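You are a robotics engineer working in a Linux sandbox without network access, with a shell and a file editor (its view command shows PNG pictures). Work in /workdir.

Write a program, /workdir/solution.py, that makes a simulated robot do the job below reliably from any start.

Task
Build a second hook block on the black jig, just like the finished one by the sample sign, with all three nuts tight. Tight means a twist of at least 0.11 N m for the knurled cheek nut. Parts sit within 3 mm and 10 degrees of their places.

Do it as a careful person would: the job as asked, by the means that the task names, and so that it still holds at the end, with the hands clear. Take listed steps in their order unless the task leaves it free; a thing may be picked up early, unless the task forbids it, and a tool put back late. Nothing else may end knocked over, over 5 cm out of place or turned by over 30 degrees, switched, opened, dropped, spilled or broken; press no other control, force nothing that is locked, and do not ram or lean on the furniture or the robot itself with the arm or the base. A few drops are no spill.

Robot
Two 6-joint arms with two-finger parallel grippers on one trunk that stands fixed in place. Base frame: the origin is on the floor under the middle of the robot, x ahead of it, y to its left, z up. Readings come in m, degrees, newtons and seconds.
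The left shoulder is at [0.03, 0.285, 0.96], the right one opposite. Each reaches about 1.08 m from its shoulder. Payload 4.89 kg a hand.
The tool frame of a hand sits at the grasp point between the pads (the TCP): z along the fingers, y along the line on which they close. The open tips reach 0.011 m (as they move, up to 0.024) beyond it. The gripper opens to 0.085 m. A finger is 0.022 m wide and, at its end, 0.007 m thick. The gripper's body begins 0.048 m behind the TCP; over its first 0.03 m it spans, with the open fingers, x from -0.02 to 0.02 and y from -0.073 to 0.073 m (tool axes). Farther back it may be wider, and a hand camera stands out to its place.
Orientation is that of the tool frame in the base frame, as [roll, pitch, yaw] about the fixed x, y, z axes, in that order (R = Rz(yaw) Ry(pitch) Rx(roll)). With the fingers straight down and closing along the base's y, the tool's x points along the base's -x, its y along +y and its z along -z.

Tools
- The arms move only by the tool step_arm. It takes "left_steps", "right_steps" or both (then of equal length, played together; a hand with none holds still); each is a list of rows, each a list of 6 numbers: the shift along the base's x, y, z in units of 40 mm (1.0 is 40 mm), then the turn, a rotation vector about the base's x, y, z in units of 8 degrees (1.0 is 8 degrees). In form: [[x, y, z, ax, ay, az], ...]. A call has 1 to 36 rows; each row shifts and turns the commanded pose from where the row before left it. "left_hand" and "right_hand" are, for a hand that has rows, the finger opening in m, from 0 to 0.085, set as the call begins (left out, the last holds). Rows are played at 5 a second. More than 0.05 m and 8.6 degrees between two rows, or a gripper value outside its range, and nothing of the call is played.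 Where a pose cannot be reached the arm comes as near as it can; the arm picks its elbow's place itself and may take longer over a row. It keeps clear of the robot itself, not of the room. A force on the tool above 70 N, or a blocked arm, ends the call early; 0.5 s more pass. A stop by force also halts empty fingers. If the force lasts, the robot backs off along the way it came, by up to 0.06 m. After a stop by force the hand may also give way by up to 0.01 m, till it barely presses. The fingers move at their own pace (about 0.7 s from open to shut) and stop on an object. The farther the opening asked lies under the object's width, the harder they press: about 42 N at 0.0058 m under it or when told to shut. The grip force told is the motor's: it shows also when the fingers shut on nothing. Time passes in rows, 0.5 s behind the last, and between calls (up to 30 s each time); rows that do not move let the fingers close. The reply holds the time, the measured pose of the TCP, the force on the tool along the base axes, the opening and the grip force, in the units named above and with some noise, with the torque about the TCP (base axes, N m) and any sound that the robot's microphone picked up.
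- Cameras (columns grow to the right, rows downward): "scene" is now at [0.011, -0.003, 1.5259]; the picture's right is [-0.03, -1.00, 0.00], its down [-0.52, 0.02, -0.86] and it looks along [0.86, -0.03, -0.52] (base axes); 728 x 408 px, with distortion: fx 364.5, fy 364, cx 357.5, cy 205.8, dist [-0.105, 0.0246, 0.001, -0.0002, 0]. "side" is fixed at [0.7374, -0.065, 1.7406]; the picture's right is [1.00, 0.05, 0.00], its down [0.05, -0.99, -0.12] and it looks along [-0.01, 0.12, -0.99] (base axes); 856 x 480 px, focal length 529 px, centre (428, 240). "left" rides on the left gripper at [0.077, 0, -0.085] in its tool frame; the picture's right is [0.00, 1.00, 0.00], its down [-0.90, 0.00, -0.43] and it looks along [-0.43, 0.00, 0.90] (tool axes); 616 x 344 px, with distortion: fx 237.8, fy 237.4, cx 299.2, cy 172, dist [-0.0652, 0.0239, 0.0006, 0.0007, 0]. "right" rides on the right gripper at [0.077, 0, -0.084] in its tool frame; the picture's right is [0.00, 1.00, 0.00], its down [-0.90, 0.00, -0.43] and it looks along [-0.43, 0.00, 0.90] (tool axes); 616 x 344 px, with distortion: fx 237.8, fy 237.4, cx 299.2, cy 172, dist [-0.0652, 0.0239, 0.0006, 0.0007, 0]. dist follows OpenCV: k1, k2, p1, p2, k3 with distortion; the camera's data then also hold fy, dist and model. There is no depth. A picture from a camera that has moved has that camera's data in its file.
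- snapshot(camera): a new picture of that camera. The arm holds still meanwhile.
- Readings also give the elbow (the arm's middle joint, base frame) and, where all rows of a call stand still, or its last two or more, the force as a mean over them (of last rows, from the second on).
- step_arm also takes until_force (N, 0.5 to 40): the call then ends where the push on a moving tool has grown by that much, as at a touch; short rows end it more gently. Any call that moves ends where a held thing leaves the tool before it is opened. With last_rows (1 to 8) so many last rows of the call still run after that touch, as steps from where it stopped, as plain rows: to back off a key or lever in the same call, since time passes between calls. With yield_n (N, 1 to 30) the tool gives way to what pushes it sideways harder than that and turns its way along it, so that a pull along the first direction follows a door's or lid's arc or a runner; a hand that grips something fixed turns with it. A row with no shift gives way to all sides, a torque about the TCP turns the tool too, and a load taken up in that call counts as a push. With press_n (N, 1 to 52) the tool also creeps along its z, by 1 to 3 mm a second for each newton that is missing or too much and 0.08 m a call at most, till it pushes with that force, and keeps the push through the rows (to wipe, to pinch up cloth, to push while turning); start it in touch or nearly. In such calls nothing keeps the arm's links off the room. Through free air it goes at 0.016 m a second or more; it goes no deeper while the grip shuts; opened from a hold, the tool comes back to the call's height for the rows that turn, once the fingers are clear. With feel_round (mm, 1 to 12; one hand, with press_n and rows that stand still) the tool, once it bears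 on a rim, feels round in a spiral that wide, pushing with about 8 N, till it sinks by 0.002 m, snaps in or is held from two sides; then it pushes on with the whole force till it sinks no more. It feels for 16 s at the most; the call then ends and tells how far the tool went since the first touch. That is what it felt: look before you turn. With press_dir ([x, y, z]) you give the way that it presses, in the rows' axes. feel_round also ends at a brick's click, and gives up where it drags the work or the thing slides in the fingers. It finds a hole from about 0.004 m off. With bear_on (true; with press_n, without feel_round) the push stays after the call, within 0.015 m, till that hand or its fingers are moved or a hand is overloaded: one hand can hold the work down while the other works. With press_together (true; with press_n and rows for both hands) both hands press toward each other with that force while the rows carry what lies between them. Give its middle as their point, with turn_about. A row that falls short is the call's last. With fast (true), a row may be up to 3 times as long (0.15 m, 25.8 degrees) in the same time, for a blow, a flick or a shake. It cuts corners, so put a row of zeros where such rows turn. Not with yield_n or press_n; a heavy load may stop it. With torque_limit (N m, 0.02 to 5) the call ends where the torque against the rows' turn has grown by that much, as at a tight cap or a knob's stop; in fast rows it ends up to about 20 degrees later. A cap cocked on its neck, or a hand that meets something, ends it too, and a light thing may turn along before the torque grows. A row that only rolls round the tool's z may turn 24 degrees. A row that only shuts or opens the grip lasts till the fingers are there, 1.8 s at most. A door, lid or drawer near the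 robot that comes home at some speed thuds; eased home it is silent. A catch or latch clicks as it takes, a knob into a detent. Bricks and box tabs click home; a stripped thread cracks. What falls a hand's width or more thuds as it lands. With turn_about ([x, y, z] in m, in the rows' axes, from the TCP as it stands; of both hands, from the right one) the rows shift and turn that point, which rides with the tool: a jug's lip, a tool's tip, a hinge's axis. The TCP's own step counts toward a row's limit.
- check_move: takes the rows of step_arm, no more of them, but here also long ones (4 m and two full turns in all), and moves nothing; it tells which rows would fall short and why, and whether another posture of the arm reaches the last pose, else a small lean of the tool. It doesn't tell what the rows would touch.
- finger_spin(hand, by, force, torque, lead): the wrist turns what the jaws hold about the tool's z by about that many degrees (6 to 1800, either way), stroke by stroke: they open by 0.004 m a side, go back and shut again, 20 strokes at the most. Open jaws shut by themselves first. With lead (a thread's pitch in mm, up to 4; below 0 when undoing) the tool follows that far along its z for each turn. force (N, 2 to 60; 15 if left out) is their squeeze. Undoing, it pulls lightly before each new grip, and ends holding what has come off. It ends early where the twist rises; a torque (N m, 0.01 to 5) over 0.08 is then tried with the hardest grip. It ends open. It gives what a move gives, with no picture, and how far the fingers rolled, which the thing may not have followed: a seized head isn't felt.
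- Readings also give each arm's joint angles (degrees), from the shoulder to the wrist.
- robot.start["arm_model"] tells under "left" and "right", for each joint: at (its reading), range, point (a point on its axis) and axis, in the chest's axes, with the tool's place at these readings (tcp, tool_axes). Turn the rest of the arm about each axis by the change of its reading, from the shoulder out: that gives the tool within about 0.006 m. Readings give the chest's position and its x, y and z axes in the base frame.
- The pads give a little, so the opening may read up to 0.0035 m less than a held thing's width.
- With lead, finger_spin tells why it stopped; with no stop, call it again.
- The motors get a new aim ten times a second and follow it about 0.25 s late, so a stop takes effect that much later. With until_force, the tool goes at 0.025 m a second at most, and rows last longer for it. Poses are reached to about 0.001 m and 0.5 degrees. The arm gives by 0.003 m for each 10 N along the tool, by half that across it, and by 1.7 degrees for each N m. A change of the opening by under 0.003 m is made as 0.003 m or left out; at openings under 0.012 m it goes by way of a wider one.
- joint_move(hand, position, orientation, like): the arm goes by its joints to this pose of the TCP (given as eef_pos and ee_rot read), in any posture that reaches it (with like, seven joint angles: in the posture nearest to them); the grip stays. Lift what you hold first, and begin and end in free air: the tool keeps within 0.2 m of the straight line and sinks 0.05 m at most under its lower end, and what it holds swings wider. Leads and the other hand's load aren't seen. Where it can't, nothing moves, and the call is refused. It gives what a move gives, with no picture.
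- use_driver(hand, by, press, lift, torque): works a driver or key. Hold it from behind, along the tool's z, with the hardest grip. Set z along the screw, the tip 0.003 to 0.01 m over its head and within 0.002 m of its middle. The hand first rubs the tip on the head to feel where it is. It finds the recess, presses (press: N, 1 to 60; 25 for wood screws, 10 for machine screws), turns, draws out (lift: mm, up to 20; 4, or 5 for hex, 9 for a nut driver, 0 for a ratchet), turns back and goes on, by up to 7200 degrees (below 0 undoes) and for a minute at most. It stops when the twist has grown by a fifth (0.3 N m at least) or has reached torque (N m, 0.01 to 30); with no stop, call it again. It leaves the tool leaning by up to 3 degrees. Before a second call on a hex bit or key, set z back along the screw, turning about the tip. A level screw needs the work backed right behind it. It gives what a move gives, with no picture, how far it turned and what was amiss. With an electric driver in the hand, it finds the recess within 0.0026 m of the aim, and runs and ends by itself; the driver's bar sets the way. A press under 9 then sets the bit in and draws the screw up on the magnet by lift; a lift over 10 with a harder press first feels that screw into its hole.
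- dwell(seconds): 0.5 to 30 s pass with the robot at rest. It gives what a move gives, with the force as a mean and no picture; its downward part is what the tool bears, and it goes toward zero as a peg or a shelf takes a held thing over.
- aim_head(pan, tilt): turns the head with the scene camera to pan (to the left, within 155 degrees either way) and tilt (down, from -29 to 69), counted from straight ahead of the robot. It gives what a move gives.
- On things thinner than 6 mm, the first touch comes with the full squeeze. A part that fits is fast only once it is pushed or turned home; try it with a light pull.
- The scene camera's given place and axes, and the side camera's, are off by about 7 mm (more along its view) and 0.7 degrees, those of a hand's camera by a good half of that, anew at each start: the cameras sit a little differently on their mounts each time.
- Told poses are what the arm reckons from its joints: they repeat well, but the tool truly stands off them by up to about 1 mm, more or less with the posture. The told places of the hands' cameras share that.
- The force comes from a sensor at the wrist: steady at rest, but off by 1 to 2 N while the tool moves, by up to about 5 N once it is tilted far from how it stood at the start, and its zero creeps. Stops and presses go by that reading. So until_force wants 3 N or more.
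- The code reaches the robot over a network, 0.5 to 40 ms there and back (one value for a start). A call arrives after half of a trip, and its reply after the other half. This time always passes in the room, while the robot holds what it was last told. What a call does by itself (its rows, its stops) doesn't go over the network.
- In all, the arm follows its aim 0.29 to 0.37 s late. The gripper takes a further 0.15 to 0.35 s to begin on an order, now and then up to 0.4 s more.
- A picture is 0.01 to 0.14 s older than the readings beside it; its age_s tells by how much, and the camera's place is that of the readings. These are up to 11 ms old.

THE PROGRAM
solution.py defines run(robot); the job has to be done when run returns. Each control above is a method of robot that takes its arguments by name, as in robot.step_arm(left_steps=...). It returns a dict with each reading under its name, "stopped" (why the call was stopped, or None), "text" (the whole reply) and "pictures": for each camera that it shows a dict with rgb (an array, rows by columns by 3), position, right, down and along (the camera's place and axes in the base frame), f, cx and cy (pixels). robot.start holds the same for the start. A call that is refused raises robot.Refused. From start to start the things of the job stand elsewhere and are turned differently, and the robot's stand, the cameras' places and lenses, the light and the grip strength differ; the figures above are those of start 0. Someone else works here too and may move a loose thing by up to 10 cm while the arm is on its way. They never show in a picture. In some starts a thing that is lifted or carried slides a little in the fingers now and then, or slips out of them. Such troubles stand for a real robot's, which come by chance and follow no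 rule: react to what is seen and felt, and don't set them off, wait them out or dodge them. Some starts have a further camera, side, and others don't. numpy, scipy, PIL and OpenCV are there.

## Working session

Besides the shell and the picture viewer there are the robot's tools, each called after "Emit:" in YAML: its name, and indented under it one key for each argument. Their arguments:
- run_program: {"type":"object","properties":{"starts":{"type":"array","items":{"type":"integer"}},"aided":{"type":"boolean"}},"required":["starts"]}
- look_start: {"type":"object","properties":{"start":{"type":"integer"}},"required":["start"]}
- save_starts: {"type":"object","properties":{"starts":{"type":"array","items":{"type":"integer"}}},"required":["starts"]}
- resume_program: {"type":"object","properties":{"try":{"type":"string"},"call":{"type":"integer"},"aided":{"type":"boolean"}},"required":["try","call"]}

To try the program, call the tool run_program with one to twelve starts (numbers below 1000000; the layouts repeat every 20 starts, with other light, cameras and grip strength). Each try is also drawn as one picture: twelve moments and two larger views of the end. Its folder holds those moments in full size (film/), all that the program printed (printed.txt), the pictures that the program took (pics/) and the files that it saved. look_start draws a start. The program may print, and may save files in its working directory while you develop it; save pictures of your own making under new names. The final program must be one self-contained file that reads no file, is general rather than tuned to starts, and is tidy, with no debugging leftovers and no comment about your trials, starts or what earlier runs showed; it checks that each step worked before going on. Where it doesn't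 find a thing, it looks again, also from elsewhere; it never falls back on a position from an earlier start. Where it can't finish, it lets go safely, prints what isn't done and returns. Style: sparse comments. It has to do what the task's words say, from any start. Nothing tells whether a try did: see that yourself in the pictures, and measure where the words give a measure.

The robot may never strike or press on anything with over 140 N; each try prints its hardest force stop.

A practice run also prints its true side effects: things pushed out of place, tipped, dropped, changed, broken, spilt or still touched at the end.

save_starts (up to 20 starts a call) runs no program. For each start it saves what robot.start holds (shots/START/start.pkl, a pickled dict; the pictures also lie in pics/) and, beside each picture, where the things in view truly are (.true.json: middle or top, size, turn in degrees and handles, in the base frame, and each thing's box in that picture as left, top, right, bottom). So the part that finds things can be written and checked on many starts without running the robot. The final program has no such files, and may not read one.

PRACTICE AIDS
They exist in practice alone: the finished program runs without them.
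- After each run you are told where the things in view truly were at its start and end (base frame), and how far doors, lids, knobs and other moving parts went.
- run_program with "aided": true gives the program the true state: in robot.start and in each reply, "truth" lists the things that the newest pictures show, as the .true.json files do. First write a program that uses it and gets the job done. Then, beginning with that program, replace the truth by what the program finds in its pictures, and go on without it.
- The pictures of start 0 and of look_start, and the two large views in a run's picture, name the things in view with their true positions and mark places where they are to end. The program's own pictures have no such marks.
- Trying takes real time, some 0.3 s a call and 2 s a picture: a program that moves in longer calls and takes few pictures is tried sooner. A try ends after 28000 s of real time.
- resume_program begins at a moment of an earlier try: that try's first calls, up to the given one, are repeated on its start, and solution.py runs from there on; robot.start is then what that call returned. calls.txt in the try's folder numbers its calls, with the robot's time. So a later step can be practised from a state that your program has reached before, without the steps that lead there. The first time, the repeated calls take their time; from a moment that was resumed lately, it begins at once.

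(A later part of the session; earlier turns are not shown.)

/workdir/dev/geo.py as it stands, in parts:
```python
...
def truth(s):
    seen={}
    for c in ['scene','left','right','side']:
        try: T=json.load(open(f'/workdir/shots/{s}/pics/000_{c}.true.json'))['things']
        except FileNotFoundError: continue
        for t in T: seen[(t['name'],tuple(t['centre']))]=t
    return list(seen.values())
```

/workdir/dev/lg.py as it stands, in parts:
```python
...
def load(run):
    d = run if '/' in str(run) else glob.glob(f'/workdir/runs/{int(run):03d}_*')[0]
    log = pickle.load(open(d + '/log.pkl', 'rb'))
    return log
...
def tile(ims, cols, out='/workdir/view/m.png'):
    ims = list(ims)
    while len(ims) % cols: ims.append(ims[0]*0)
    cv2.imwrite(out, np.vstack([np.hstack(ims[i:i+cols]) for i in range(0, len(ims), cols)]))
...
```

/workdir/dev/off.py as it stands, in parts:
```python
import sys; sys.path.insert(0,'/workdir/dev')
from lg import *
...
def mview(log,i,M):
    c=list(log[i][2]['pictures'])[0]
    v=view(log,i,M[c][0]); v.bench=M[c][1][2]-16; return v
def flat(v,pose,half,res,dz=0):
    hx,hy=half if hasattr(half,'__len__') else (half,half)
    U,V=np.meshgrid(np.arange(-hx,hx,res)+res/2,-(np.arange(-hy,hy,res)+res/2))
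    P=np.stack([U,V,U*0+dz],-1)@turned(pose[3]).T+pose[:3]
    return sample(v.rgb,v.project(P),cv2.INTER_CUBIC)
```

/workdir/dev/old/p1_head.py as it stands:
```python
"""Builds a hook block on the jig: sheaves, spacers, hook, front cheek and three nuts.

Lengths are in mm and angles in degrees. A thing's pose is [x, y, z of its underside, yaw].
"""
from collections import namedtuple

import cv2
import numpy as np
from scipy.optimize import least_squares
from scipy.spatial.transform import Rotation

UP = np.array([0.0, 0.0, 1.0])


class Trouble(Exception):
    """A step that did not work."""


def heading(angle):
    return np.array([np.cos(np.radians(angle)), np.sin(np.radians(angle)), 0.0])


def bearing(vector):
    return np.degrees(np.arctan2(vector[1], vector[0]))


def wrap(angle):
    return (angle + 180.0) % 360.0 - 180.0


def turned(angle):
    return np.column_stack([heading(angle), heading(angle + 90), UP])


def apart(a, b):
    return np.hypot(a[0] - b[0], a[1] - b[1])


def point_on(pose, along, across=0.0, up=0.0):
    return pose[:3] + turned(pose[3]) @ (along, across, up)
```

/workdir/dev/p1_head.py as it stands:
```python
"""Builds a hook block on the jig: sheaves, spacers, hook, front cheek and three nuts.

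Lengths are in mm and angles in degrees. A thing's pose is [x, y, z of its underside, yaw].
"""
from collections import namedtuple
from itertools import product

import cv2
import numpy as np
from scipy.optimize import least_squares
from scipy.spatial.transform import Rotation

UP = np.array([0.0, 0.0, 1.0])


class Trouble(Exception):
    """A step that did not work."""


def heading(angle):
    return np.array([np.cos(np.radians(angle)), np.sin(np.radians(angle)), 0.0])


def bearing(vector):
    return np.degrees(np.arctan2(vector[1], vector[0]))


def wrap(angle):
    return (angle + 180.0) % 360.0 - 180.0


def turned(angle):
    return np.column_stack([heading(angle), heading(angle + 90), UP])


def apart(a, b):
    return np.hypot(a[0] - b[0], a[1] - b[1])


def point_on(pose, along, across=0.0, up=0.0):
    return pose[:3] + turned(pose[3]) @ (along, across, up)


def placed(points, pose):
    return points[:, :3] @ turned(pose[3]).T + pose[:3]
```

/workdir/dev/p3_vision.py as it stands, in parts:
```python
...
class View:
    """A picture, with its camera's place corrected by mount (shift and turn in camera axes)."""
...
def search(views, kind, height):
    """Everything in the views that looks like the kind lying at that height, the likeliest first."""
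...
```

```bash
cd /workdir; for r in 012_start3 013_start3 014_start3; do echo "== $r"; cat runs/$r/dbg.txt | cut -c1-260 | tail -48; done
```

```text
== 012_start3
[3] shut [753.9, -136.4, 832.3] 352.1 19.6 19.2 [-0.5, 0.3, 0.0] [-0.05, -0.09, -0.01]  326.8
[4] turned [753.8, -135.8, 831.6] 32.1 19.6 19.3 [-0.2, 0.3, 0.3] [-0.01, -0.04, -0.01]  334.0
[8] shut [754.1, -135.9, 831.2] 351.9 19.6 18.8 [-0.3, 0.2, 0.1] [0.03, 0.01, 0.0]  342.6
[9] turned [754.1, -135.9, 831.8] 31.9 19.6 19.3 [-1.0, 0.6, -0.4] [-0.08, -0.08, 0.0]  348.6
[13] shut [754.3, -136.1, 830.7] 352.1 20.0 18.3 [-0.1, 0.0, -0.3] [0.01, -0.02, -0.02]  357.4
[14] turned [753.9, -136.0, 830.3] 31.9 20.0 18.3 [0.0, 0.2, -0.3] [0.03, -0.02, -0.02]  364.2
[18] shut [754.2, -135.9, 830.1] 351.8 20.0 18.4 [0.2, 0.3, -0.2] [0.0, 0.0, -0.03]  372.8
[19] turned [754.0, -136.2, 830.0] 289.8 20.0 18.5 [-1.0, 0.9, -0.3] [-0.1, -0.15, -0.02] stopped in row 4 (right hand): the torque grew by the amount 374.2
[23] shut [753.9, -136.3, 828.9] 352.0 19.6 19.5 [-0.2, 0.2, 0.7] [-0.03, -0.03, -0.02]  379.7
[24] slow [753.9, -136.3, 828.8] 321.8 19.6 19.4 [-0.4, 0.5, 0.2] [-0.07, -0.06, 0.0]  382.6
[25] slow [753.8, -136.4, 828.7] 292.0 19.6 19.2 [-0.1, 0.9, 0.2] [-0.09, 0.01, 0.01]  385.4
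[26] slow [753.8, -136.4, 828.7] 261.9 19.6 19.1 [-0.1, 0.3, -0.2] [-0.03, 0.01, -0.02]  387.5
[27] slow [753.6, -136.3, 828.8] 232.0 19.6 19.3 [0.0, 0.9, 0.0] [-0.05, 0.0, -0.01]  391.3
[28] slow [753.6, -136.3, 828.9] 202.2 19.6 18.9 [-0.3, 0.1, 0.1] [0.05, -0.02, 0.0]  394.2
[29] slow [753.6, -136.2, 829.1] 172.0 19.6 18.3 [-0.3, 0.7, -0.3] [-0.04, -0.06, -0.03]  396.2
[30] slow [753.7, -136.2, 829.3] 141.8 19.6 18.6 [-0.4, 0.2, 0.1] [0.03, -0.06, -0.03]  399.1
[31] slow [753.8, -136.2, 828.5] 135.1 19.6 19.2 [-0.2, 0.6, 0.0] [-0.04, -0.01, -0.04] stopped in row 3 (right hand): the torque grew by the amount 400.2
[32] fine [753.8, -136.1, 828.6] 133.2 19.6 19.8 [-0.2, 0.9, -0.1] [-0.04, 0.0, 0.03]  401.5
[33] fine [753.8, -136.2, 828.6] 131.4 19.6 19.2 [-0.5, 0.3, 0.1] [0.02, -0.06, 0.0]  402.7
[34] fine [753.8, -136.2, 828.7] 129.3 19.6 19.5 [-0.3, 0.6, -0.1] [-0.04, -0.04, -0.02]  404.0
[35] fine [753.8, -136.2, 828.7] 127.3 19.6 19.5 [-0.4, 0.5, -0.3] [-0.07, -0.03, -0.02]  405.3
[36] fine [753.9, -136.2, 828.8] 125.1 19.6 19.0 [-0.6, 0.4, 0.1] [-0.04, -0.07, -0.01]  406.6
[37] fine [753.9, -136.2, 828.8] 123.4 19.6 18.8 [-0.4, 0.3, 0.1] [0.01, -0.06, 0.0]  407.8
[38] fine [753.9, -136.2, 828.9] 121.4 19.6 19.3 [-0.7, 0.3, -0.3] [0.01, -0.09, 0.01]  409.1
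[39] fine [753.9, -136.2, 829.0] 119.2 19.6 19.4 [-0.5, 0.1, 0.2] [0.03, -0.06, 0.03]  410.4
[40] fine [754.0, -136.1, 828.5] 117.1 19.6 19.0 [-0.4, 0.6, -0.1] [-0.01, -0.07, 0.0]  411.6
[41] fine [754.0, -136.1, 828.6] 115.3 19.6 19.4 [-0.2, 0.3, 0.3] [-0.01, -0.04, 0.0]  412.9
[42] fine [754.0, -136.1, 828.6] 113.2 19.6 19.5 [-0.4, 0.3, 0.1] [0.0, -0.04, -0.01]  414.2
[43] fine [754.0, -136.1, 828.7] 111.1 19.6 19.6 [0.1, 0.5, -0.3] [-0.04, 0.03, 0.0]  415.4
[44] fine [754.1, -136.1, 828.7] 109.3 19.6 19.6 [-0.6, 0.7, 0.3] [-0.07, -0.07, 0.01]  416.7
[45] fine [754.1, -136.1, 828.8] 107.2 19.6 19.7 [-0.7, 0.4, -0.2] [-0.03, -0.09, -0.01]  418.0
[46] fine [754.1, -136.1, 828.9] 105.2 19.6 19.2 [-0.5, 0.7, 0.2] [0.0, -0.05, 0.01]  419.3
[47] fine [754.1, -136.1, 829.0] 103.4 19.6 19.3 [-0.3, 0.3, -0.3] [-0.01, -0.03, -0.01]  420.5
[48] fine [754.1, -135.9, 828.6] 101.4 19.6 19.2 [-0.4, 0.6, 0.1] [0.0, -0.04, 0.0]  421.8
[49] fine [754.1, -135.9, 828.5] 99.3 19.6 19.2 [-0.2, 0.4, -0.3] [0.03, -0.03, -0.02]  423.1
[50] fine [754.1, -136.0, 828.6] 97.2 19.6 19.2 [0.1, 0.3, -0.1] [0.01, 0.03, 0.0]  424.4
[51] fine [754.1, -136.0, 828.6] 95.5 19.6 19.6 [-0.3, 0.8, 0.1] [-0.08, -0.05, 0.0]  425.6
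[52] fine [754.1, -135.9, 829.0] 93.2 19.6 19.4 [-0.6, 0.5, -0.2] [-0.01, -0.04, 0.02]  426.9
[53] fine [754.1, -135.9, 828.9] 91.2 19.6 19.1 [-0.9, 0.7, 0.0] [0.0, -0.09, 0.02]  428.2
[54] fine [754.3, -135.7, 828.6] 89.2 19.6 19.4 [-0.1, 0.5, 0.1] [-0.02, -0.01, -0.01]  429.4
[55] fine [754.3, -135.7, 828.7] 87.2 19.6 19.4 [-0.5, 0.7, -0.3] [-0.02, -0.05, -0.01]  430.7
[56] fine [754.3, -135.7, 828.7] 85.2 19.6 19.3 [-0.2, 0.6, 0.1] [-0.04, 0.0, 0.0]  432.0
[57] fine [754.3, -135.7, 828.7] 83.6 19.6 19.9 [-0.6, 0.8, 0.0] [-0.1, -0.07, 0.01]  433.2
[58] fine [754.3, -135.7, 828.7] 81.5 19.6 19.4 [-0.3, 0.6, 0.1] [-0.07, -0.05, 0.01]  434.5
[59] fine [754.3, -135.7, 828.8] 79.4 19.6 19.6 [-1.0, 0.1, -0.2] [0.0, -0.12, -0.01]  435.8
[60] fine [754.3, -135.8, 828.8] 77.2 19.6 19.4 [-0.5, 0.2, 0.0] [-0.01, -0.08, 0.01]  437.1
[61] fine [754.3, -135.8, 828.8] 75.1 19.6 18.8 [-0.6, 0.5, 0.3] [-0.04, -0.05, 0.01]  438.3
[62] open [754.3, -135.8, 828.8] 75.1 28.0 0.0 [-0.3, 0.1, -0.4] [0.03, -0.06, -0.01]  440.7
== 013_start3
[4] turned [753.8, -135.8, 831.6] 32.0 19.6 19.3 [-0.6, 0.3, 0.1] [0.02, -0.08, 0.01]  331.6
[9] turned [754.0, -135.9, 831.0] 31.9 19.6 18.3 [-0.4, 0.0, -0.4] [0.02, -0.07, -0.02]  345.0
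[14] turned [753.8, -136.0, 830.3] 32.0 20.0 18.4 [-0.2, 0.3, 0.0] [-0.01, -0.04, -0.02]  358.6
[19] turned [753.9, -136.0, 830.6] 31.8 20.0 18.4 [-0.2, -0.2, -0.2] [0.04, -0.07, 0.01]  372.0
[24] turned [754.0, -136.0, 829.8] 32.0 19.6 18.5 [0.0, 0.4, -0.4] [-0.02, -0.02, -0.03]  385.4
[29] turned [754.2, -136.0, 829.1] 31.8 19.6 19.0 [-0.2, 0.2, -0.3] [0.03, -0.04, -0.03]  399.0
[33] shut [754.5, -135.9, 827.8] 352.0 20.0 24.8 [0.0, 0.5, -0.2] [-0.06, -0.01, -0.02]  408.3
[34] still [754.5, -135.9, 827.8] 352.0 20.0 24.8 [0.0, 0.2, 0.1] [-0.01, -0.02, -0.01]  410.1
[35] still [754.5, -135.9, 827.8] 352.0 20.0 24.5 [-0.4, 0.7, 0.1] [-0.1, -0.07, -0.03]  412.0
[36] still [754.5, -135.9, 827.8] 352.0 20.0 25.1 [-0.2, 0.6, 0.2] [-0.06, -0.04, -0.03]  413.9
[37] still [754.5, -135.9, 827.8] 352.0 20.0 25.0 [-0.2, 0.3, 0.4] [-0.04, -0.04, -0.02]  415.8
[38] still [754.5, -135.9, 827.8] 352.0 20.0 25.3 [0.2, 0.3, 0.4] [-0.02, 0.01, -0.02]  417.6
[39] still [754.5, -135.9, 827.8] 352.0 20.0 24.8 [-0.2, 0.1, 0.0] [-0.01, -0.04, -0.03]  419.5
[40] dwell [754.5, -135.9, 827.8] 352.0 20.0 24.9 [0.1, 0.4, -0.1] [-0.06, 0.0, -0.03]  421.5
[41] dwell [754.5, -136.0, 827.8] 352.0 20.0 24.8 [0.0, 0.2, 0.2] [-0.02, -0.01, -0.03]  423.5
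[42] dwell [754.5, -136.0, 827.8] 352.0 20.0 25.1 [0.0, 0.2, 0.3] [-0.01, 0.0, -0.02]  425.5
[44] slow [754.0, -136.3, 827.6] 242.0 20.0 25.1 [-1.0, 0.5, 0.2] [-0.01, -0.09, 0.0]  429.8
[45] slow [753.7, -136.3, 827.6] 232.1 20.0 25.0 [-0.4, 0.8, -0.1] [-0.07, 0.05, 0.01]  431.0
[46] slow [754.0, -136.4, 827.8] 221.8 20.0 24.5 [-0.4, 0.5, 0.2] [-0.03, 0.01, -0.01]  432.3
[47] slow [753.9, -136.4, 827.8] 211.9 20.0 24.7 [-0.7, 0.6, 0.2] [-0.04, -0.02, -0.01]  433.6
[48] slow [753.9, -136.3, 827.9] 201.8 20.0 24.8 [-0.1, 0.3, -0.4] [0.0, 0.01, -0.01]  434.8
[49] slow [753.9, -136.2, 828.0] 192.0 20.0 25.1 [-0.7, 0.6, -0.1] [0.01, -0.06, -0.02]  436.1
[50] slow [753.9, -136.1, 828.1] 181.9 20.0 24.6 [-0.7, 0.7, 0.1] [0.0, -0.07, -0.01]  437.4
[51] slow [753.9, -136.1, 828.1] 172.0 20.0 24.6 [-0.2, 0.6, -0.2] [-0.02, 0.01, -0.01]  438.7
[52] slow [753.9, -136.1, 828.4] 162.2 20.0 24.4 [-0.6, 0.8, -0.3] [-0.04, -0.08, 0.01]  439.9
[53] slow [753.9, -136.0, 828.5] 152.0 20.0 24.9 [-0.8, 0.7, 0.1] [-0.02, -0.09, -0.01]  441.2
[54] slow [753.8, -135.9, 828.6] 142.0 20.0 24.9 [-0.8, 0.6, -0.1] [0.0, -0.06, -0.01]  442.5
[55] slow [754.4, -135.8, 828.0] 132.0 19.6 24.9 [0.1, 0.7, 0.0] [-0.05, -0.06, 0.02]  443.7
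[56] slow [754.5, -135.6, 828.0] 122.3 19.6 24.5 [-0.2, 0.6, -0.4] [-0.03, -0.06, 0.06]  445.0
[57] slow [754.4, -135.6, 828.2] 112.1 19.6 25.2 [-0.5, 0.4, -0.3] [-0.05, 0.05, 0.11]  446.3
[58] fine [754.4, -135.7, 828.2] 108.1 19.6 24.4 [-0.3, 0.4, -0.4] [-0.07, -0.05, 0.13]  447.6
[59] fine [754.5, -135.6, 828.2] 104.3 19.6 25.5 [-0.5, 0.4, 0.2] [-0.01, -0.08, 0.12]  448.8
[60] fine [754.5, -135.7, 828.3] 100.2 20.0 25.0 [-0.6, 0.3, -0.2] [-0.03, -0.07, 0.13]  450.1
[61] fine [754.5, -135.6, 828.5] 96.2 20.0 24.4 [-0.1, 0.5, -0.5] [-0.03, -0.03, 0.12]  451.4
[62] fine [754.5, -135.8, 828.7] 92.2 20.0 24.8 [-0.5, 0.4, -0.5] [-0.05, -0.05, 0.07]  452.6
[63] fine [754.5, -135.7, 828.3] 88.3 19.6 25.0 [-0.4, 0.8, 0.0] [-0.04, 0.01, 0.08]  453.9
[64] fine [754.5, -135.7, 828.4] 84.3 19.6 25.0 [-0.5, 0.5, -0.1] [-0.07, -0.06, 0.16]  455.2
[65] fine [754.5, -135.7, 828.5] 80.2 20.0 25.0 [-0.2, 0.7, -0.4] [-0.05, -0.03, 0.16]  456.4
[66] fine [754.5, -135.7, 828.6] 76.4 20.0 25.3 [-0.7, 1.0, -0.1] [-0.12, -0.09, 0.13]  457.7
[67] fine [754.5, -135.7, 828.6] 72.1 20.0 24.4 [-0.3, 1.2, 0.0] [-0.11, -0.04, 0.09]  459.9
[68] fine [754.2, -135.6, 828.5] 68.1 20.0 25.0 [-1.3, 0.5, -0.3] [-0.03, -0.03, 0.06]  461.2
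[69] fine [754.2, -135.6, 828.5] 63.9 19.6 24.5 [-0.7, 0.5, -0.5] [-0.03, -0.05, 0.06]  462.4
[70] open [754.2, -135.6, 828.4] 63.9 28.0 0.1 [-0.5, 0.2, -0.3] [-0.01, -0.08, -0.01]  463.9
== 014_start3
[1] open [754.4, -135.8, 827.5] 193.8 28.0 0.1 [-0.4, 0.3, 0.1] -0.01  466.2
[2] [('front cheek', [0.753, -0.138, 0.801], -136.0), ('knurled cheek nut', [0.754, -0.136, 0.808], 141.0), ('iron assembly jig', [0.752, -0.138, 0.769], -135.0)]
[4] shut 0 [754.4, -135.8, 827.5] 193.8 19.6 24.3 [-0.3, 1.1, -0.5] -0.04  469.0
[5] fine [754.3, -135.6, 827.5] 190.3 20.0 24.5 [-0.4, 0.7, 0.2] 0.12  470.2
[6] fine [754.0, -136.0, 827.6] 186.3 20.0 24.8 [-1.2, 2.7, -0.1] 0.12  471.5
[7] fine [753.9, -135.8, 827.6] 182.3 20.0 24.8 [-0.5, 1.5, -0.3] 0.09  472.8
[8] fine [753.9, -135.7, 827.5] 178.0 19.6 25.2 [0.2, 0.4, 0.0] 0.12  474.1
[9] fine [753.9, -135.7, 827.5] 174.3 19.6 24.3 [-0.1, 0.2, -0.2] 0.14  475.3
[10] fine [753.9, -135.7, 827.5] 170.5 19.6 25.1 [-0.3, 0.4, -0.2] 0.16  476.6
[11] fine [754.0, -135.7, 827.5] 166.2 20.0 25.1 [0.0, 0.2, -0.2] 0.16  477.9
[12] fine [753.9, -135.9, 827.8] 162.1 20.0 25.1 [0.0, 3.2, 0.1] 0.12  479.1
[13] [('front cheek', [0.753, -0.138, 0.802], -136.0), ('knurled cheek nut', [0.754, -0.137, 0.808], 141.0), ('iron assembly jig', [0.752, -0.138, 0.769], -135.0)]
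[14] open [754.1, -136.3, 827.9] 162.1 28.0 0.0 [-0.4, 0.5, -0.2] -0.01  480.6
[15] spin [754.3, -136.5, 827.8] 72.2 31.2 0.0 [-0.6, 0.6, -0.1] 0.0  489.9
[15] width: 0.0312
right_grip_force: 0.0
right_joint angles: [12.1, 44.3, 0.0, 75.4, 120.0, 90.4, 119.9]
right_elbow: [0.349, -0.3511, 1.2639]
chest position: [0.0, 0.0001, 0.9598]
chest axes: [[1.0, 0.0, 0.0], [0.0, 1.0, 0.0], [0.0, 0.0, 1.0]]
head pan, tilt: [-4.7, 47.8]
fingers rolled: 90.0
strokes: 2
[16] [('front cheek', [0.753, -0.138, 0.801], -136.0), ('knurled cheek nut', [0.754, -0.137, 0.808], 141.0), ('iron assembly jig', [0.752, -0.138, 0.769], -135.0)]
[17] spin [754.2, -136.4, 827.6] 55.5 30.8 0.1 [-0.2, 0.5, -0.5] -0.01 the twist at the wrist rose to the torque asked for 504.5
[17] , 44.4, 0.0, 75.3, 119.7, 90.1, 136.5]
right_elbow: [0.3491, -0.3519, 1.2641]
chest position: [0.0, 0.0001, 0.9598]
chest axes: [[1.0, 0.0, 0.0], [0.0, 1.0, 0.0], [0.0, 0.0, 1.0]]
head pan, tilt: [-4.7, 47.8]
fingers rolled: 0.0
strokes: 2
stopped: the twist at the wrist rose to the torque asked for
[18] [('front cheek', [0.753, -0.138, 0.801], -134.0), ('knurled cheek nut', [0.754, -0.137, 0.808], 143.0), ('iron assembly jig', [0.752, -0.138, 0.769], -135.0)]
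```

```bash
cd /workdir; ls shots | tr '\n' ' '; ls shots/0 shots/0/pics; python3 -c "
import json,glob
f=sorted(glob.glob('shots/0/pics/*scene*.true.json'))[0]
d=json.load(open(f)); 
for t in (d if isinstance(d,list) else d.get('things',d)): print(str(t)[:230])
"; grep -h " touch" runs/015_*/dbg.txt | awk '{print $3,$4}' | tr '\n' ';'
```

```text
0 1 10 11 12 13 14 15 16 17 18 19 2 3 4 5 6 7 8 9 shots/0:
pics
start.pkl

shots/0/pics:
000_left.json
000_left.png
000_left.true.json
000_right.json
000_right.png
000_right.true.json
000_scene.json
000_scene.png
000_scene.true.json
000_side.json
000_side.png
000_side.true.json
{'name': 'small cream sheave', 'centre': [0.853, 0.284, 0.772], 'size': [0.03, 0.03, 0.024], 'yaw': -164.0, 'tilt': 0, 'foot_top_z': [0.76, 0.784], 'box': [252, 273, 263, 279]}
{'name': 'large teal sheave', 'centre': [0.905, 0.078, 0.772], 'size': [0.05, 0.05, 0.024], 'yaw': 29.0, 'tilt': 0, 'foot_top_z': [0.76, 0.784], 'box': [317, 257, 333, 269]}
{'name': 'hook spacer', 'centre': [0.801, 0.146, 0.764], 'size': [0.016, 0.016, 0.008], 'yaw': -151.0, 'tilt': 0, 'foot_top_z': [0.76, 0.768], 'box': [297, 285, 304, 291]}
{'name': 'red hook', 'centre': [0.733, 0.145, 0.764], 'size': [0.06, 0.03, 0.008], 'yaw': 73.0, 'tilt': 0, 'foot_top_z': [0.76, 0.768], 'box': [288, 299, 309, 309]}
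{'name': 'hook spacer', 'centre': [0.822, 0.185, 0.764], 'size': [0.016, 0.016, 0.008], 'yaw': -27.0, 'tilt': 0, 'foot_top_z': [0.76, 0.768]}
{'name': 'front cheek', 'centre': [0.784, -0.004, 0.77], 'size': [0.134, 0.038, 0.002], 'yaw': -73.0, 'tilt': 0, 'foot_top_z': [0.769, 0.771], 'box': [329, 282, 373, 298]}
{'name': 'knurled cheek nut', 'centre': [0.874, -0.188, 0.765], 'size': [0.02, 0.02, 0.01], 'yaw': -73.0, 'tilt': 0, 'foot_top_z': [0.76, 0.77], 'box': [406, 266, 412, 272]}
{'name': 'knurled cheek nut', 'centre': [0.769, -0.205, 0.765], 'size': [0.02, 0.02, 0.01], 'yaw': 35.0, 'tilt': 0, 'foot_top_z': [0.76, 0.77], 'box': [417, 289, 423, 296]}
{'name': 'knurled cheek nut', 'centre': [0.76, -0.282, 0.765], 'size': [0.02, 0.02, 0.01], 'yaw': -33.0, 'tilt': 0, 'foot_top_z': [0.76, 0.77], 'box': [443, 290, 450, 297]}
{'name': 'finished hook block', 'centre': [0.855, -0.309, 0.779], 'size': [0.17, 0.05, 0.039], 'yaw': -90.0, 'tilt': 0, 'foot_top_z': [0.76, 0.799], 'box': [421, 261, 475, 278]}
{'name': 'cheek rest', 'centre': [0.785, -0.008, 0.764], 'size': [0.096, 0.044, 0.009], 'yaw': -73.0, 'tilt': 0, 'foot_top_z': [0.76, 0.769], 'box': [335, 282, 370, 301]}
759.43 756.8;759.36 756.8;759.61 760.03;759.72 760.03;759.33 760.03;759.54 760.03;759.47 760.03;759.61 760.03;760.46 758.06;760.96 758.06;759.76 758.93;759.57 758.93;759.51 759.14;759.28 759.14;759.27 758.93;759.24 759.14;759.61 759.14;759.44 759.14;760.53 759.12;760.38 759.12;760.25 759.12;760.11 759.12;760.26 759.12;759.6 758.95;759.42 758.95;759.26 758.95;759.32 759.09;759.76 759.09;759.77 760.37;759.25 759.09;759.33 759.09;759.77 760.37;759.91 760.37;759.81 760.37;759.75 760.37;759.21 759.09;760.72 760.22;760.94 760.22;761.02 760.22;759.97 759.96;760.45 760.22;760.63 760.22;760.27 759.96;759.74 759.96;
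```

```bash
cd /workdir; cat > /tmp/smp.py <<'E'
import sys; sys.path.insert(0,'/workdir/dev')
from off import *
ims=[]
for s in range(20):
    st=pickle.load(open(f'/workdir/shots/{s}/start.pkl','rb'))
    best=None
    for c in st['pictures']:
        T=json.load(open(f'/workdir/shots/{s}/pics/000_{c}.true.json'))
        T=T if isinstance(T,list) else T['things']
        for t in T:
            if t['name']=='finished hook block' and 'box' in t:
                b=t['box']; a=(b[2]-b[0])*(b[3]-b[1])
                if best is None or a>best[0]: best=(a,c,t)
    if best is None: print(s,'none'); continue
    a,c,t=best; v=View(st['pictures'][c])
    pose=np.r_[1000*np.array(t['centre'][:2]),785,t['yaw']]
    im=np.clip(flat(v,pose,(105,45),0.6),0,255).astype(np.uint8)[:,:,::-1].copy()
    cv2.putText(im,f'{s} {c}',(4,14),0,0.5,(0,255,255),1); ims.append(im); print(s,c,t['size'],t['yaw'],end=' | ')
tile(ims,4)
E
python3 /tmp/smp.py
```

```text
0 side [0.17, 0.05, 0.039] -90.0 | 1 side [0.17, 0.05, 0.039] -90.0 | 2 right [0.17, 0.05, 0.039] -135.0 | 3 right [0.17, 0.05, 0.039] -135.0 | 4 right [0.17, 0.05, 0.039] -135.0 | 5 right [0.17, 0.05, 0.039] -135.0 | 6 none
7 left [0.17, 0.05, 0.039] -135.0 | 8 none
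9 right [0.17, 0.05, 0.039] -135.0 | 10 right [0.17, 0.05, 0.039] -135.0 | 11 right [0.17, 0.05, 0.039] -135.0 | 12 right [0.17, 0.05, 0.039] -135.0 | 13 side [0.17, 0.05, 0.039] -90.0 | 14 right [0.17, 0.05, 0.039] -135.0 | 15 right [0.17, 0.05, 0.039] -135.0 | 16 right [0.17, 0.05, 0.039] -135.0 | 17 right [0.17, 0.05, 0.039] -135.0 | 18 left [0.17, 0.05, 0.039] -135.0 | 19 left [0.17, 0.05, 0.039] -135.0 | 
```

View /workdir/view/m.png

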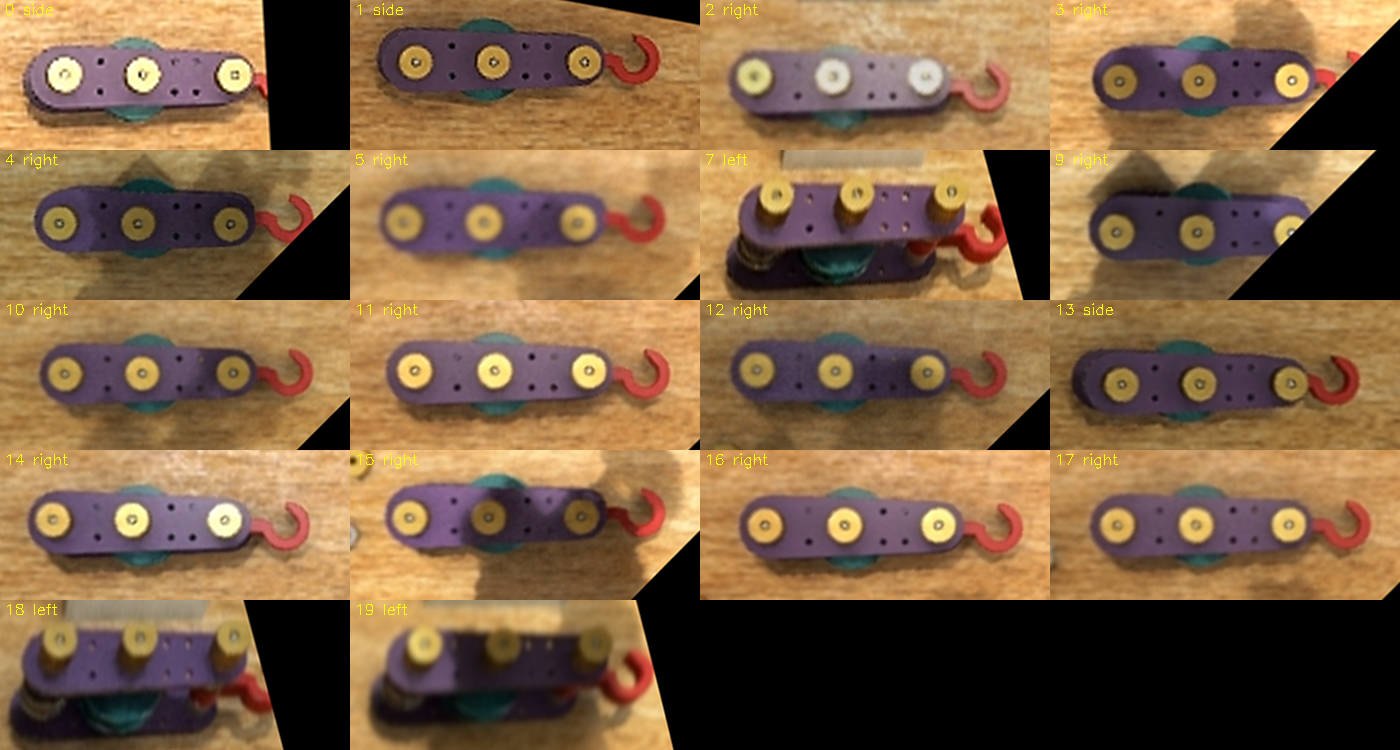

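```bash
cd /workdir; awk '/=== plan teal/{c++} c>=1' runs/015_start32/dbg.txt | head -64 | cut -c1-170
```

```text
[63] === plan teal sheave 1.14 left (np.float64(180.0), 0) 15.0
[65] found teal sheave 0.94 [869.27, 293.1, 760.22, 0.0] 0.91 eye [6.34, 3.23, -163.23]
[70] close [-1.08, 0.03, -0.0] 0.63
[71] touch 760.94 760.22
[74] gripped 49.6 21.3 top [0.29, -0.24, 23.98] held [-1.11, -0.26, 23.98] 0.0 0.62
[77] held 49.6 [0.02, -0.44, -0.0] 0.0 0.61
[77] jig 0.5 [681.98, 72.6, 776.22, 225.33] 0.76
[79] over 0 0 [-0.1, -0.54, -39.0] 0.0
[80] sunk 3.6 [-0.18, -0.09, -3.6] [0.3, 0.0, 0.6]
[82] over 1 0 [0.63, -0.23, -5.5] 0.1
[83] sunk 3.8 [0.67, 0.04, -3.8] [0.8, 0.5, 0.3]
[85] over -1 0 [-1.07, -0.22, -5.5] -0.0
[86] sunk 4.0 [-0.75, -0.24, -4.0] [0.2, 0.1, 1.0]
[88] over 0 1 [0.04, 0.69, -5.7] -0.0
[89] sunk 3.8 [0.08, 0.91, -3.8] [0.9, 1.0, 0.8]
[91] over 0 -1 [-0.04, -0.77, -5.5] 0.0
[92] sunk 3.7 [0.17, -0.81, -3.7] [0.7, 0.4, 0.4]
[96] over 2 0 [1.48, 0.45, -6.0] 0.1
[97] sunk 3.7 [1.42, 0.3, -3.7] [3.9, 0.7, -0.1]
[101] over -2 0 [-0.92, 0.12, -5.8] 0.0
[102] sunk 3.6 [-0.81, 0.17, -3.6] [-2.6, -0.1, 0.8]
[105] over 1 1 [0.65, 0.96, -6.3] 0.1
[106] sunk 3.8 [0.59, 0.84, -3.8] [0.7, 0.3, 0.9]
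[109] over 1 -1 [0.48, -0.69, -5.5] 0.1
[110] sunk 3.9 [0.71, -0.78, -3.9] [0.8, 1.2, 0.9]
[111] !!! TROUBLE the teal sheave does not go onto its pin [683.0, 73.1, 804.9] 49.6
[120] jig 0.66 [681.69, 71.42, 776.22, 225.01] 0.76
[137] seen front cheek [626.16, 135.75, 769.22, 227.19] 0.91
[137] seen teal sheave [869.3, 294.58, 760.22, 0.0] 0.9
[137] seen spacer [774.26, 225.11, 760.22, 0.0] 0.96
[137] seen spacer [544.6, 51.8, 760.22, 0.0] 0.94
[137] seen nut [518.65, 24.44, 760.22, 0.0] 0.88
[137] seen nut [493.13, 69.9, 760.22, 0.0] 0.86
[137] seen nut [419.18, 35.87, 760.22, 0.0] 0.76
[137] === plan teal sheave 1.15 left (np.float64(180.0), 0) 15.0
[140] found teal sheave 0.93 [869.24, 292.76, 760.22, 0.0] 0.91 eye [7.31, 5.43, -164.41]
[143] close [-0.95, 0.18, 0.0] 0.62
[144] touch 761.02 760.22
[147] gripped 49.6 20.6 top [0.81, -0.37, 24.28] held [0.11, -0.31, 24.28] 0.0 0.57
[150] held 49.6 [0.07, -0.03, -0.0] 0.0 0.64
[150] jig 0.49 [681.6, 71.58, 776.22, 225.05] 0.74
[152] over 0 0 [-0.0, 0.4, -39.1] 0.2
[153] sunk -0.1 [-0.51, 0.23, 0.1] [-0.1, 0.6, 3.1]
[157] seated? teal sheave 0 [0.39, 0.08, 0.0, 0.0] 0.7 True
[157] === plan lower spacer 7.0 right (np.float64(210.0), 0) 0.0
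[160] found spacer 0.98 [544.61, 52.29, 759.96, 0.0] 0.93 eye [2.13, -0.26, -167.25]
[164] close [-0.33, -0.23, 0.0] 0.78
[165] touch 759.97 759.96
[168] gripped 15.9 17.9 top [0.05, -0.2, 25.44] held [-0.17, 0.41, 25.44] 0.0 0.72
[171] held 15.9 [-0.68, -0.04, -0.0] 0.0 0.62
[171] jig 0.56 [681.64, 72.26, 775.96, 224.74] 0.77
[173] over 0 0 [-0.42, 0.21, -38.4] -0.0
[174] sunk -0.1 [0.25, 0.83, 0.1] [0.2, -0.7, 0.5]
[178] seated? lower spacer 0 [-0.62, 0.39, 0.0, 0.0] 0.54 True
[195] seen front cheek [626.47, 135.83, 768.96, 227.5] 0.9
[195] seen hook [683.23, 370.56, 759.96, 347.21] 0.84
[195] seen spacer [774.52, 225.23, 759.96, 0.0] 0.9
[195] seen nut [493.32, 70.23, 759.96, 0.0] 0.93
[195] seen nut [519.08, 24.69, 759.96, 0.0] 0.92
[195] seen nut [419.1, 35.0, 759.96, 0.0] 0.78
[195] === plan hook 4.79 left (np.float64(547.208262808392), 0) -122.47
[197] found hook 0.86 [683.59, 371.3, 760.22, 346.6] 0.77 eye [0.6, -2.33, -165.56]
[200] close [-0.37, 0.04, 0.0] 0.52
[201] touch 760.45 760.22
```

```bash
cd /workdir; awk '/=== plan teal/{c++} c>=1' runs/015_start21/dbg.txt | grep -v "seen [fhsn]" | cut -c1-170; awk '/=== plan cream/{c++} c>=1' runs/015_start21/dbg.txt | grep -v "seen [fhsn]" | head -24 | cut -c1-170
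```

```text
[130] === plan teal sheave 23.99 left (np.float64(165.0), 16) -30.0
[132] found teal sheave 0.9 [941.71, 249.21, 758.06, 0.0] 0.71 eye [11.06, -1.98, -155.4]
[137] close [-1.24, -0.32, 0.35] 0.71
[138] touch 760.96 758.06
[141] gripped 50.0 42.6 top [7.55, 0.5, 27.84] held [5.88, -0.52, 28.31] 0.0 0.65
[143] !!! TROUBLE stopped in row 4 (left hand): the held thing left the tool; the commanded pose is now the measured one [929.9, 130.5, 848.7] 42.5
[147] jig 0.5 [930.5, -16.71, 774.82, 269.97] 0.78
[164] seen teal sheave [1011.95, 195.79, 758.82, 0.0] 0.92
[164] === plan teal sheave 28.46 left (np.float64(165.0), 24) -30.0
[166] found teal sheave 0.93 [1013.16, 195.53, 758.06, 0.0] 0.92 eye [30.07, -1.66, -159.22]
[170] close [-2.15, -0.26, 0.96] 0.66
[171] !!! TROUBLE the bench was not felt where it was seen [1011.8, 195.9, 788.7] 64.0
[176] jig 0.51 [930.87, -16.71, 774.82, 269.99] 0.8
[193] seen teal sheave [1011.74, 196.13, 758.82, 0.0] 0.9
[193] === plan teal sheave 49.66 left (np.float64(210.0), 24) -75.0
[195] found teal sheave 0.89 [1012.87, 195.93, 758.06, 0.0] 0.88 eye [35.08, 21.97, -162.16]
[201] close [-1.36, -0.12, 0.6] 0.63
[202] !!! TROUBLE the bench was not felt where it was seen [1012.3, 194.9, 789.3] 64.4
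[207] jig 0.51 [930.88, -16.49, 774.82, 269.92] 0.82
[224] seen teal sheave [1012.11, 195.56, 758.82, 0.0] 0.88
[224] stage 52.43 left (np.float64(120.0), 32) [770.92, 13.74, 758.82, 30.0]
[226] found teal sheave 0.93 [1012.68, 194.71, 758.06, 0.0] 0.86 eye [16.78, -8.38, -151.15]
[232] close [-2.85, 0.1, 1.77] 0.55
[232] !!! TROUBLE the teal sheave has been moved [1010.8, 198.7, 789.5] 64.4
[237] jig 0.52 [930.95, -16.72, 774.82, 269.97] 0.81
[254] seen teal sheave [1012.13, 195.48, 758.82, 0.0] 0.93
[254] stage 52.44 left (np.float64(120.0), 32) [770.96, 13.37, 758.82, 30.0]
[256] found teal sheave 0.93 [1012.53, 194.71, 758.06, 0.0] 0.87 eye [16.67, -7.19, -149.46]
[262] close [-2.54, 0.05, 1.58] 0.68
[262] !!! TROUBLE the teal sheave has been moved [1010.0, 199.2, 789.2] 64.4
[267] jig 0.5 [930.8, -16.94, 774.82, 269.95] 0.8
[284] seen teal sheave [1011.8, 195.87, 758.82, 0.0] 0.9
[284] stage 52.37 left (np.float64(120.0), 32) [770.83, 13.19, 758.82, 30.0]
[286] found teal sheave 0.94 [1012.51, 194.7, 758.06, 0.0] 0.9 eye [17.46, -8.17, -150.36]
[292] close [-2.2, 0.24, 1.38] 0.61
[292] !!! TROUBLE the teal sheave has been moved [1010.4, 198.7, 789.3] 64.4
[41] === plan cream sheave 21.32 left (np.float64(180.0), 16) -30.0
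[43] found cream sheave 0.58 [802.46, 266.4, 758.06, 0.0] 0.47 eye [10.87, -0.91, -159.09]
[43] !!! TROUBLE the cream sheave is not where it was seen [848.4, 266.1, 849.0] 44.4
[47] jig 0.62 [931.29, -16.03, 774.82, 269.95] 0.8
[64] seen teal sheave [941.04, 248.76, 758.82, 0.0] 0.92
[64] seen cream sheave [801.62, 266.09, 758.82, 0.0] 0.84
[64] === plan cream sheave 21.39 left (np.float64(180.0), 16) -30.0
[66] found cream sheave 0.61 [802.54, 266.28, 758.06, 0.0] 0.5 eye [10.25, -0.45, -159.23]
[66] !!! TROUBLE the cream sheave is not where it was seen [849.2, 266.3, 849.0] 44.4
[70] jig 0.6 [930.73, -16.59, 774.82, 269.97] 0.79
[87] seen teal sheave [941.08, 249.11, 758.82, 0.0] 0.93
[87] seen cream sheave [801.69, 266.23, 758.82, 0.0] 0.87
[87] === plan cream sheave 21.34 left (np.float64(180.0), 16) -30.0
[89] found cream sheave 0.57 [802.26, 266.18, 758.06, 0.0] 0.43 eye [10.62, -1.11, -158.78]
[89] !!! TROUBLE the cream sheave is not where it was seen [848.3, 266.5, 849.1] 44.4
[93] jig 0.59 [929.71, -16.42, 774.82, 269.96] 0.79
[110] seen teal sheave [940.98, 249.03, 758.82, 0.0] 0.93
[110] seen cream sheave [801.03, 266.13, 758.82, 0.0] 0.75
[110] === plan cream sheave 21.17 left (np.float64(180.0), 16) -30.0
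[112] found cream sheave 0.6 [802.47, 266.08, 758.06, 0.0] 0.51 eye [11.66, -1.01, -160.82]
[116] close [-0.91, -0.03, 0.26] 0.53
[117] touch 760.46 758.06
[120] gripped 30.0 42.7 top [8.61, 0.28, 29.72] held [7.97, -0.74, 29.91] 0.0 0.62
[123] held 30.0 [-0.85, -0.08, 0.23] 0.0 0.67
```

```bash
cd /workdir; grep -h "\] hook " runs/015_*/dbg.txt | head -20; python3 - <<'E'
import pickle,glob,re,collections
for d in sorted(glob.glob('runs/015_*')):
    log=pickle.load(open(d+'/log.pkl','rb'))
    c=collections.Counter()
    for n,k,o in log:
        for l in o.get('text','').split('\n'):
            if re.search('sound|heard|crack|thud|click',l): c[l[:80]]+=1
    print(d,len(log),dict(c))
E
```

```text
[192] hook 0.81 -5.01 0.48
[199] hook 0.79 -3.57 0.44
[165] hook 0.91 -1.41 0.69
[189] hook 0.9 3.12 0.41
[163] hook 0.91 -0.51 0.7
[281] hook 0.86 -1.76 0.52
runs/015_start20 7650 {}
runs/015_start21 296 {}
runs/015_start26 731 {}
runs/015_start28 2386 {}
runs/015_start31 1503 {}
runs/015_start32 5639 {}
```

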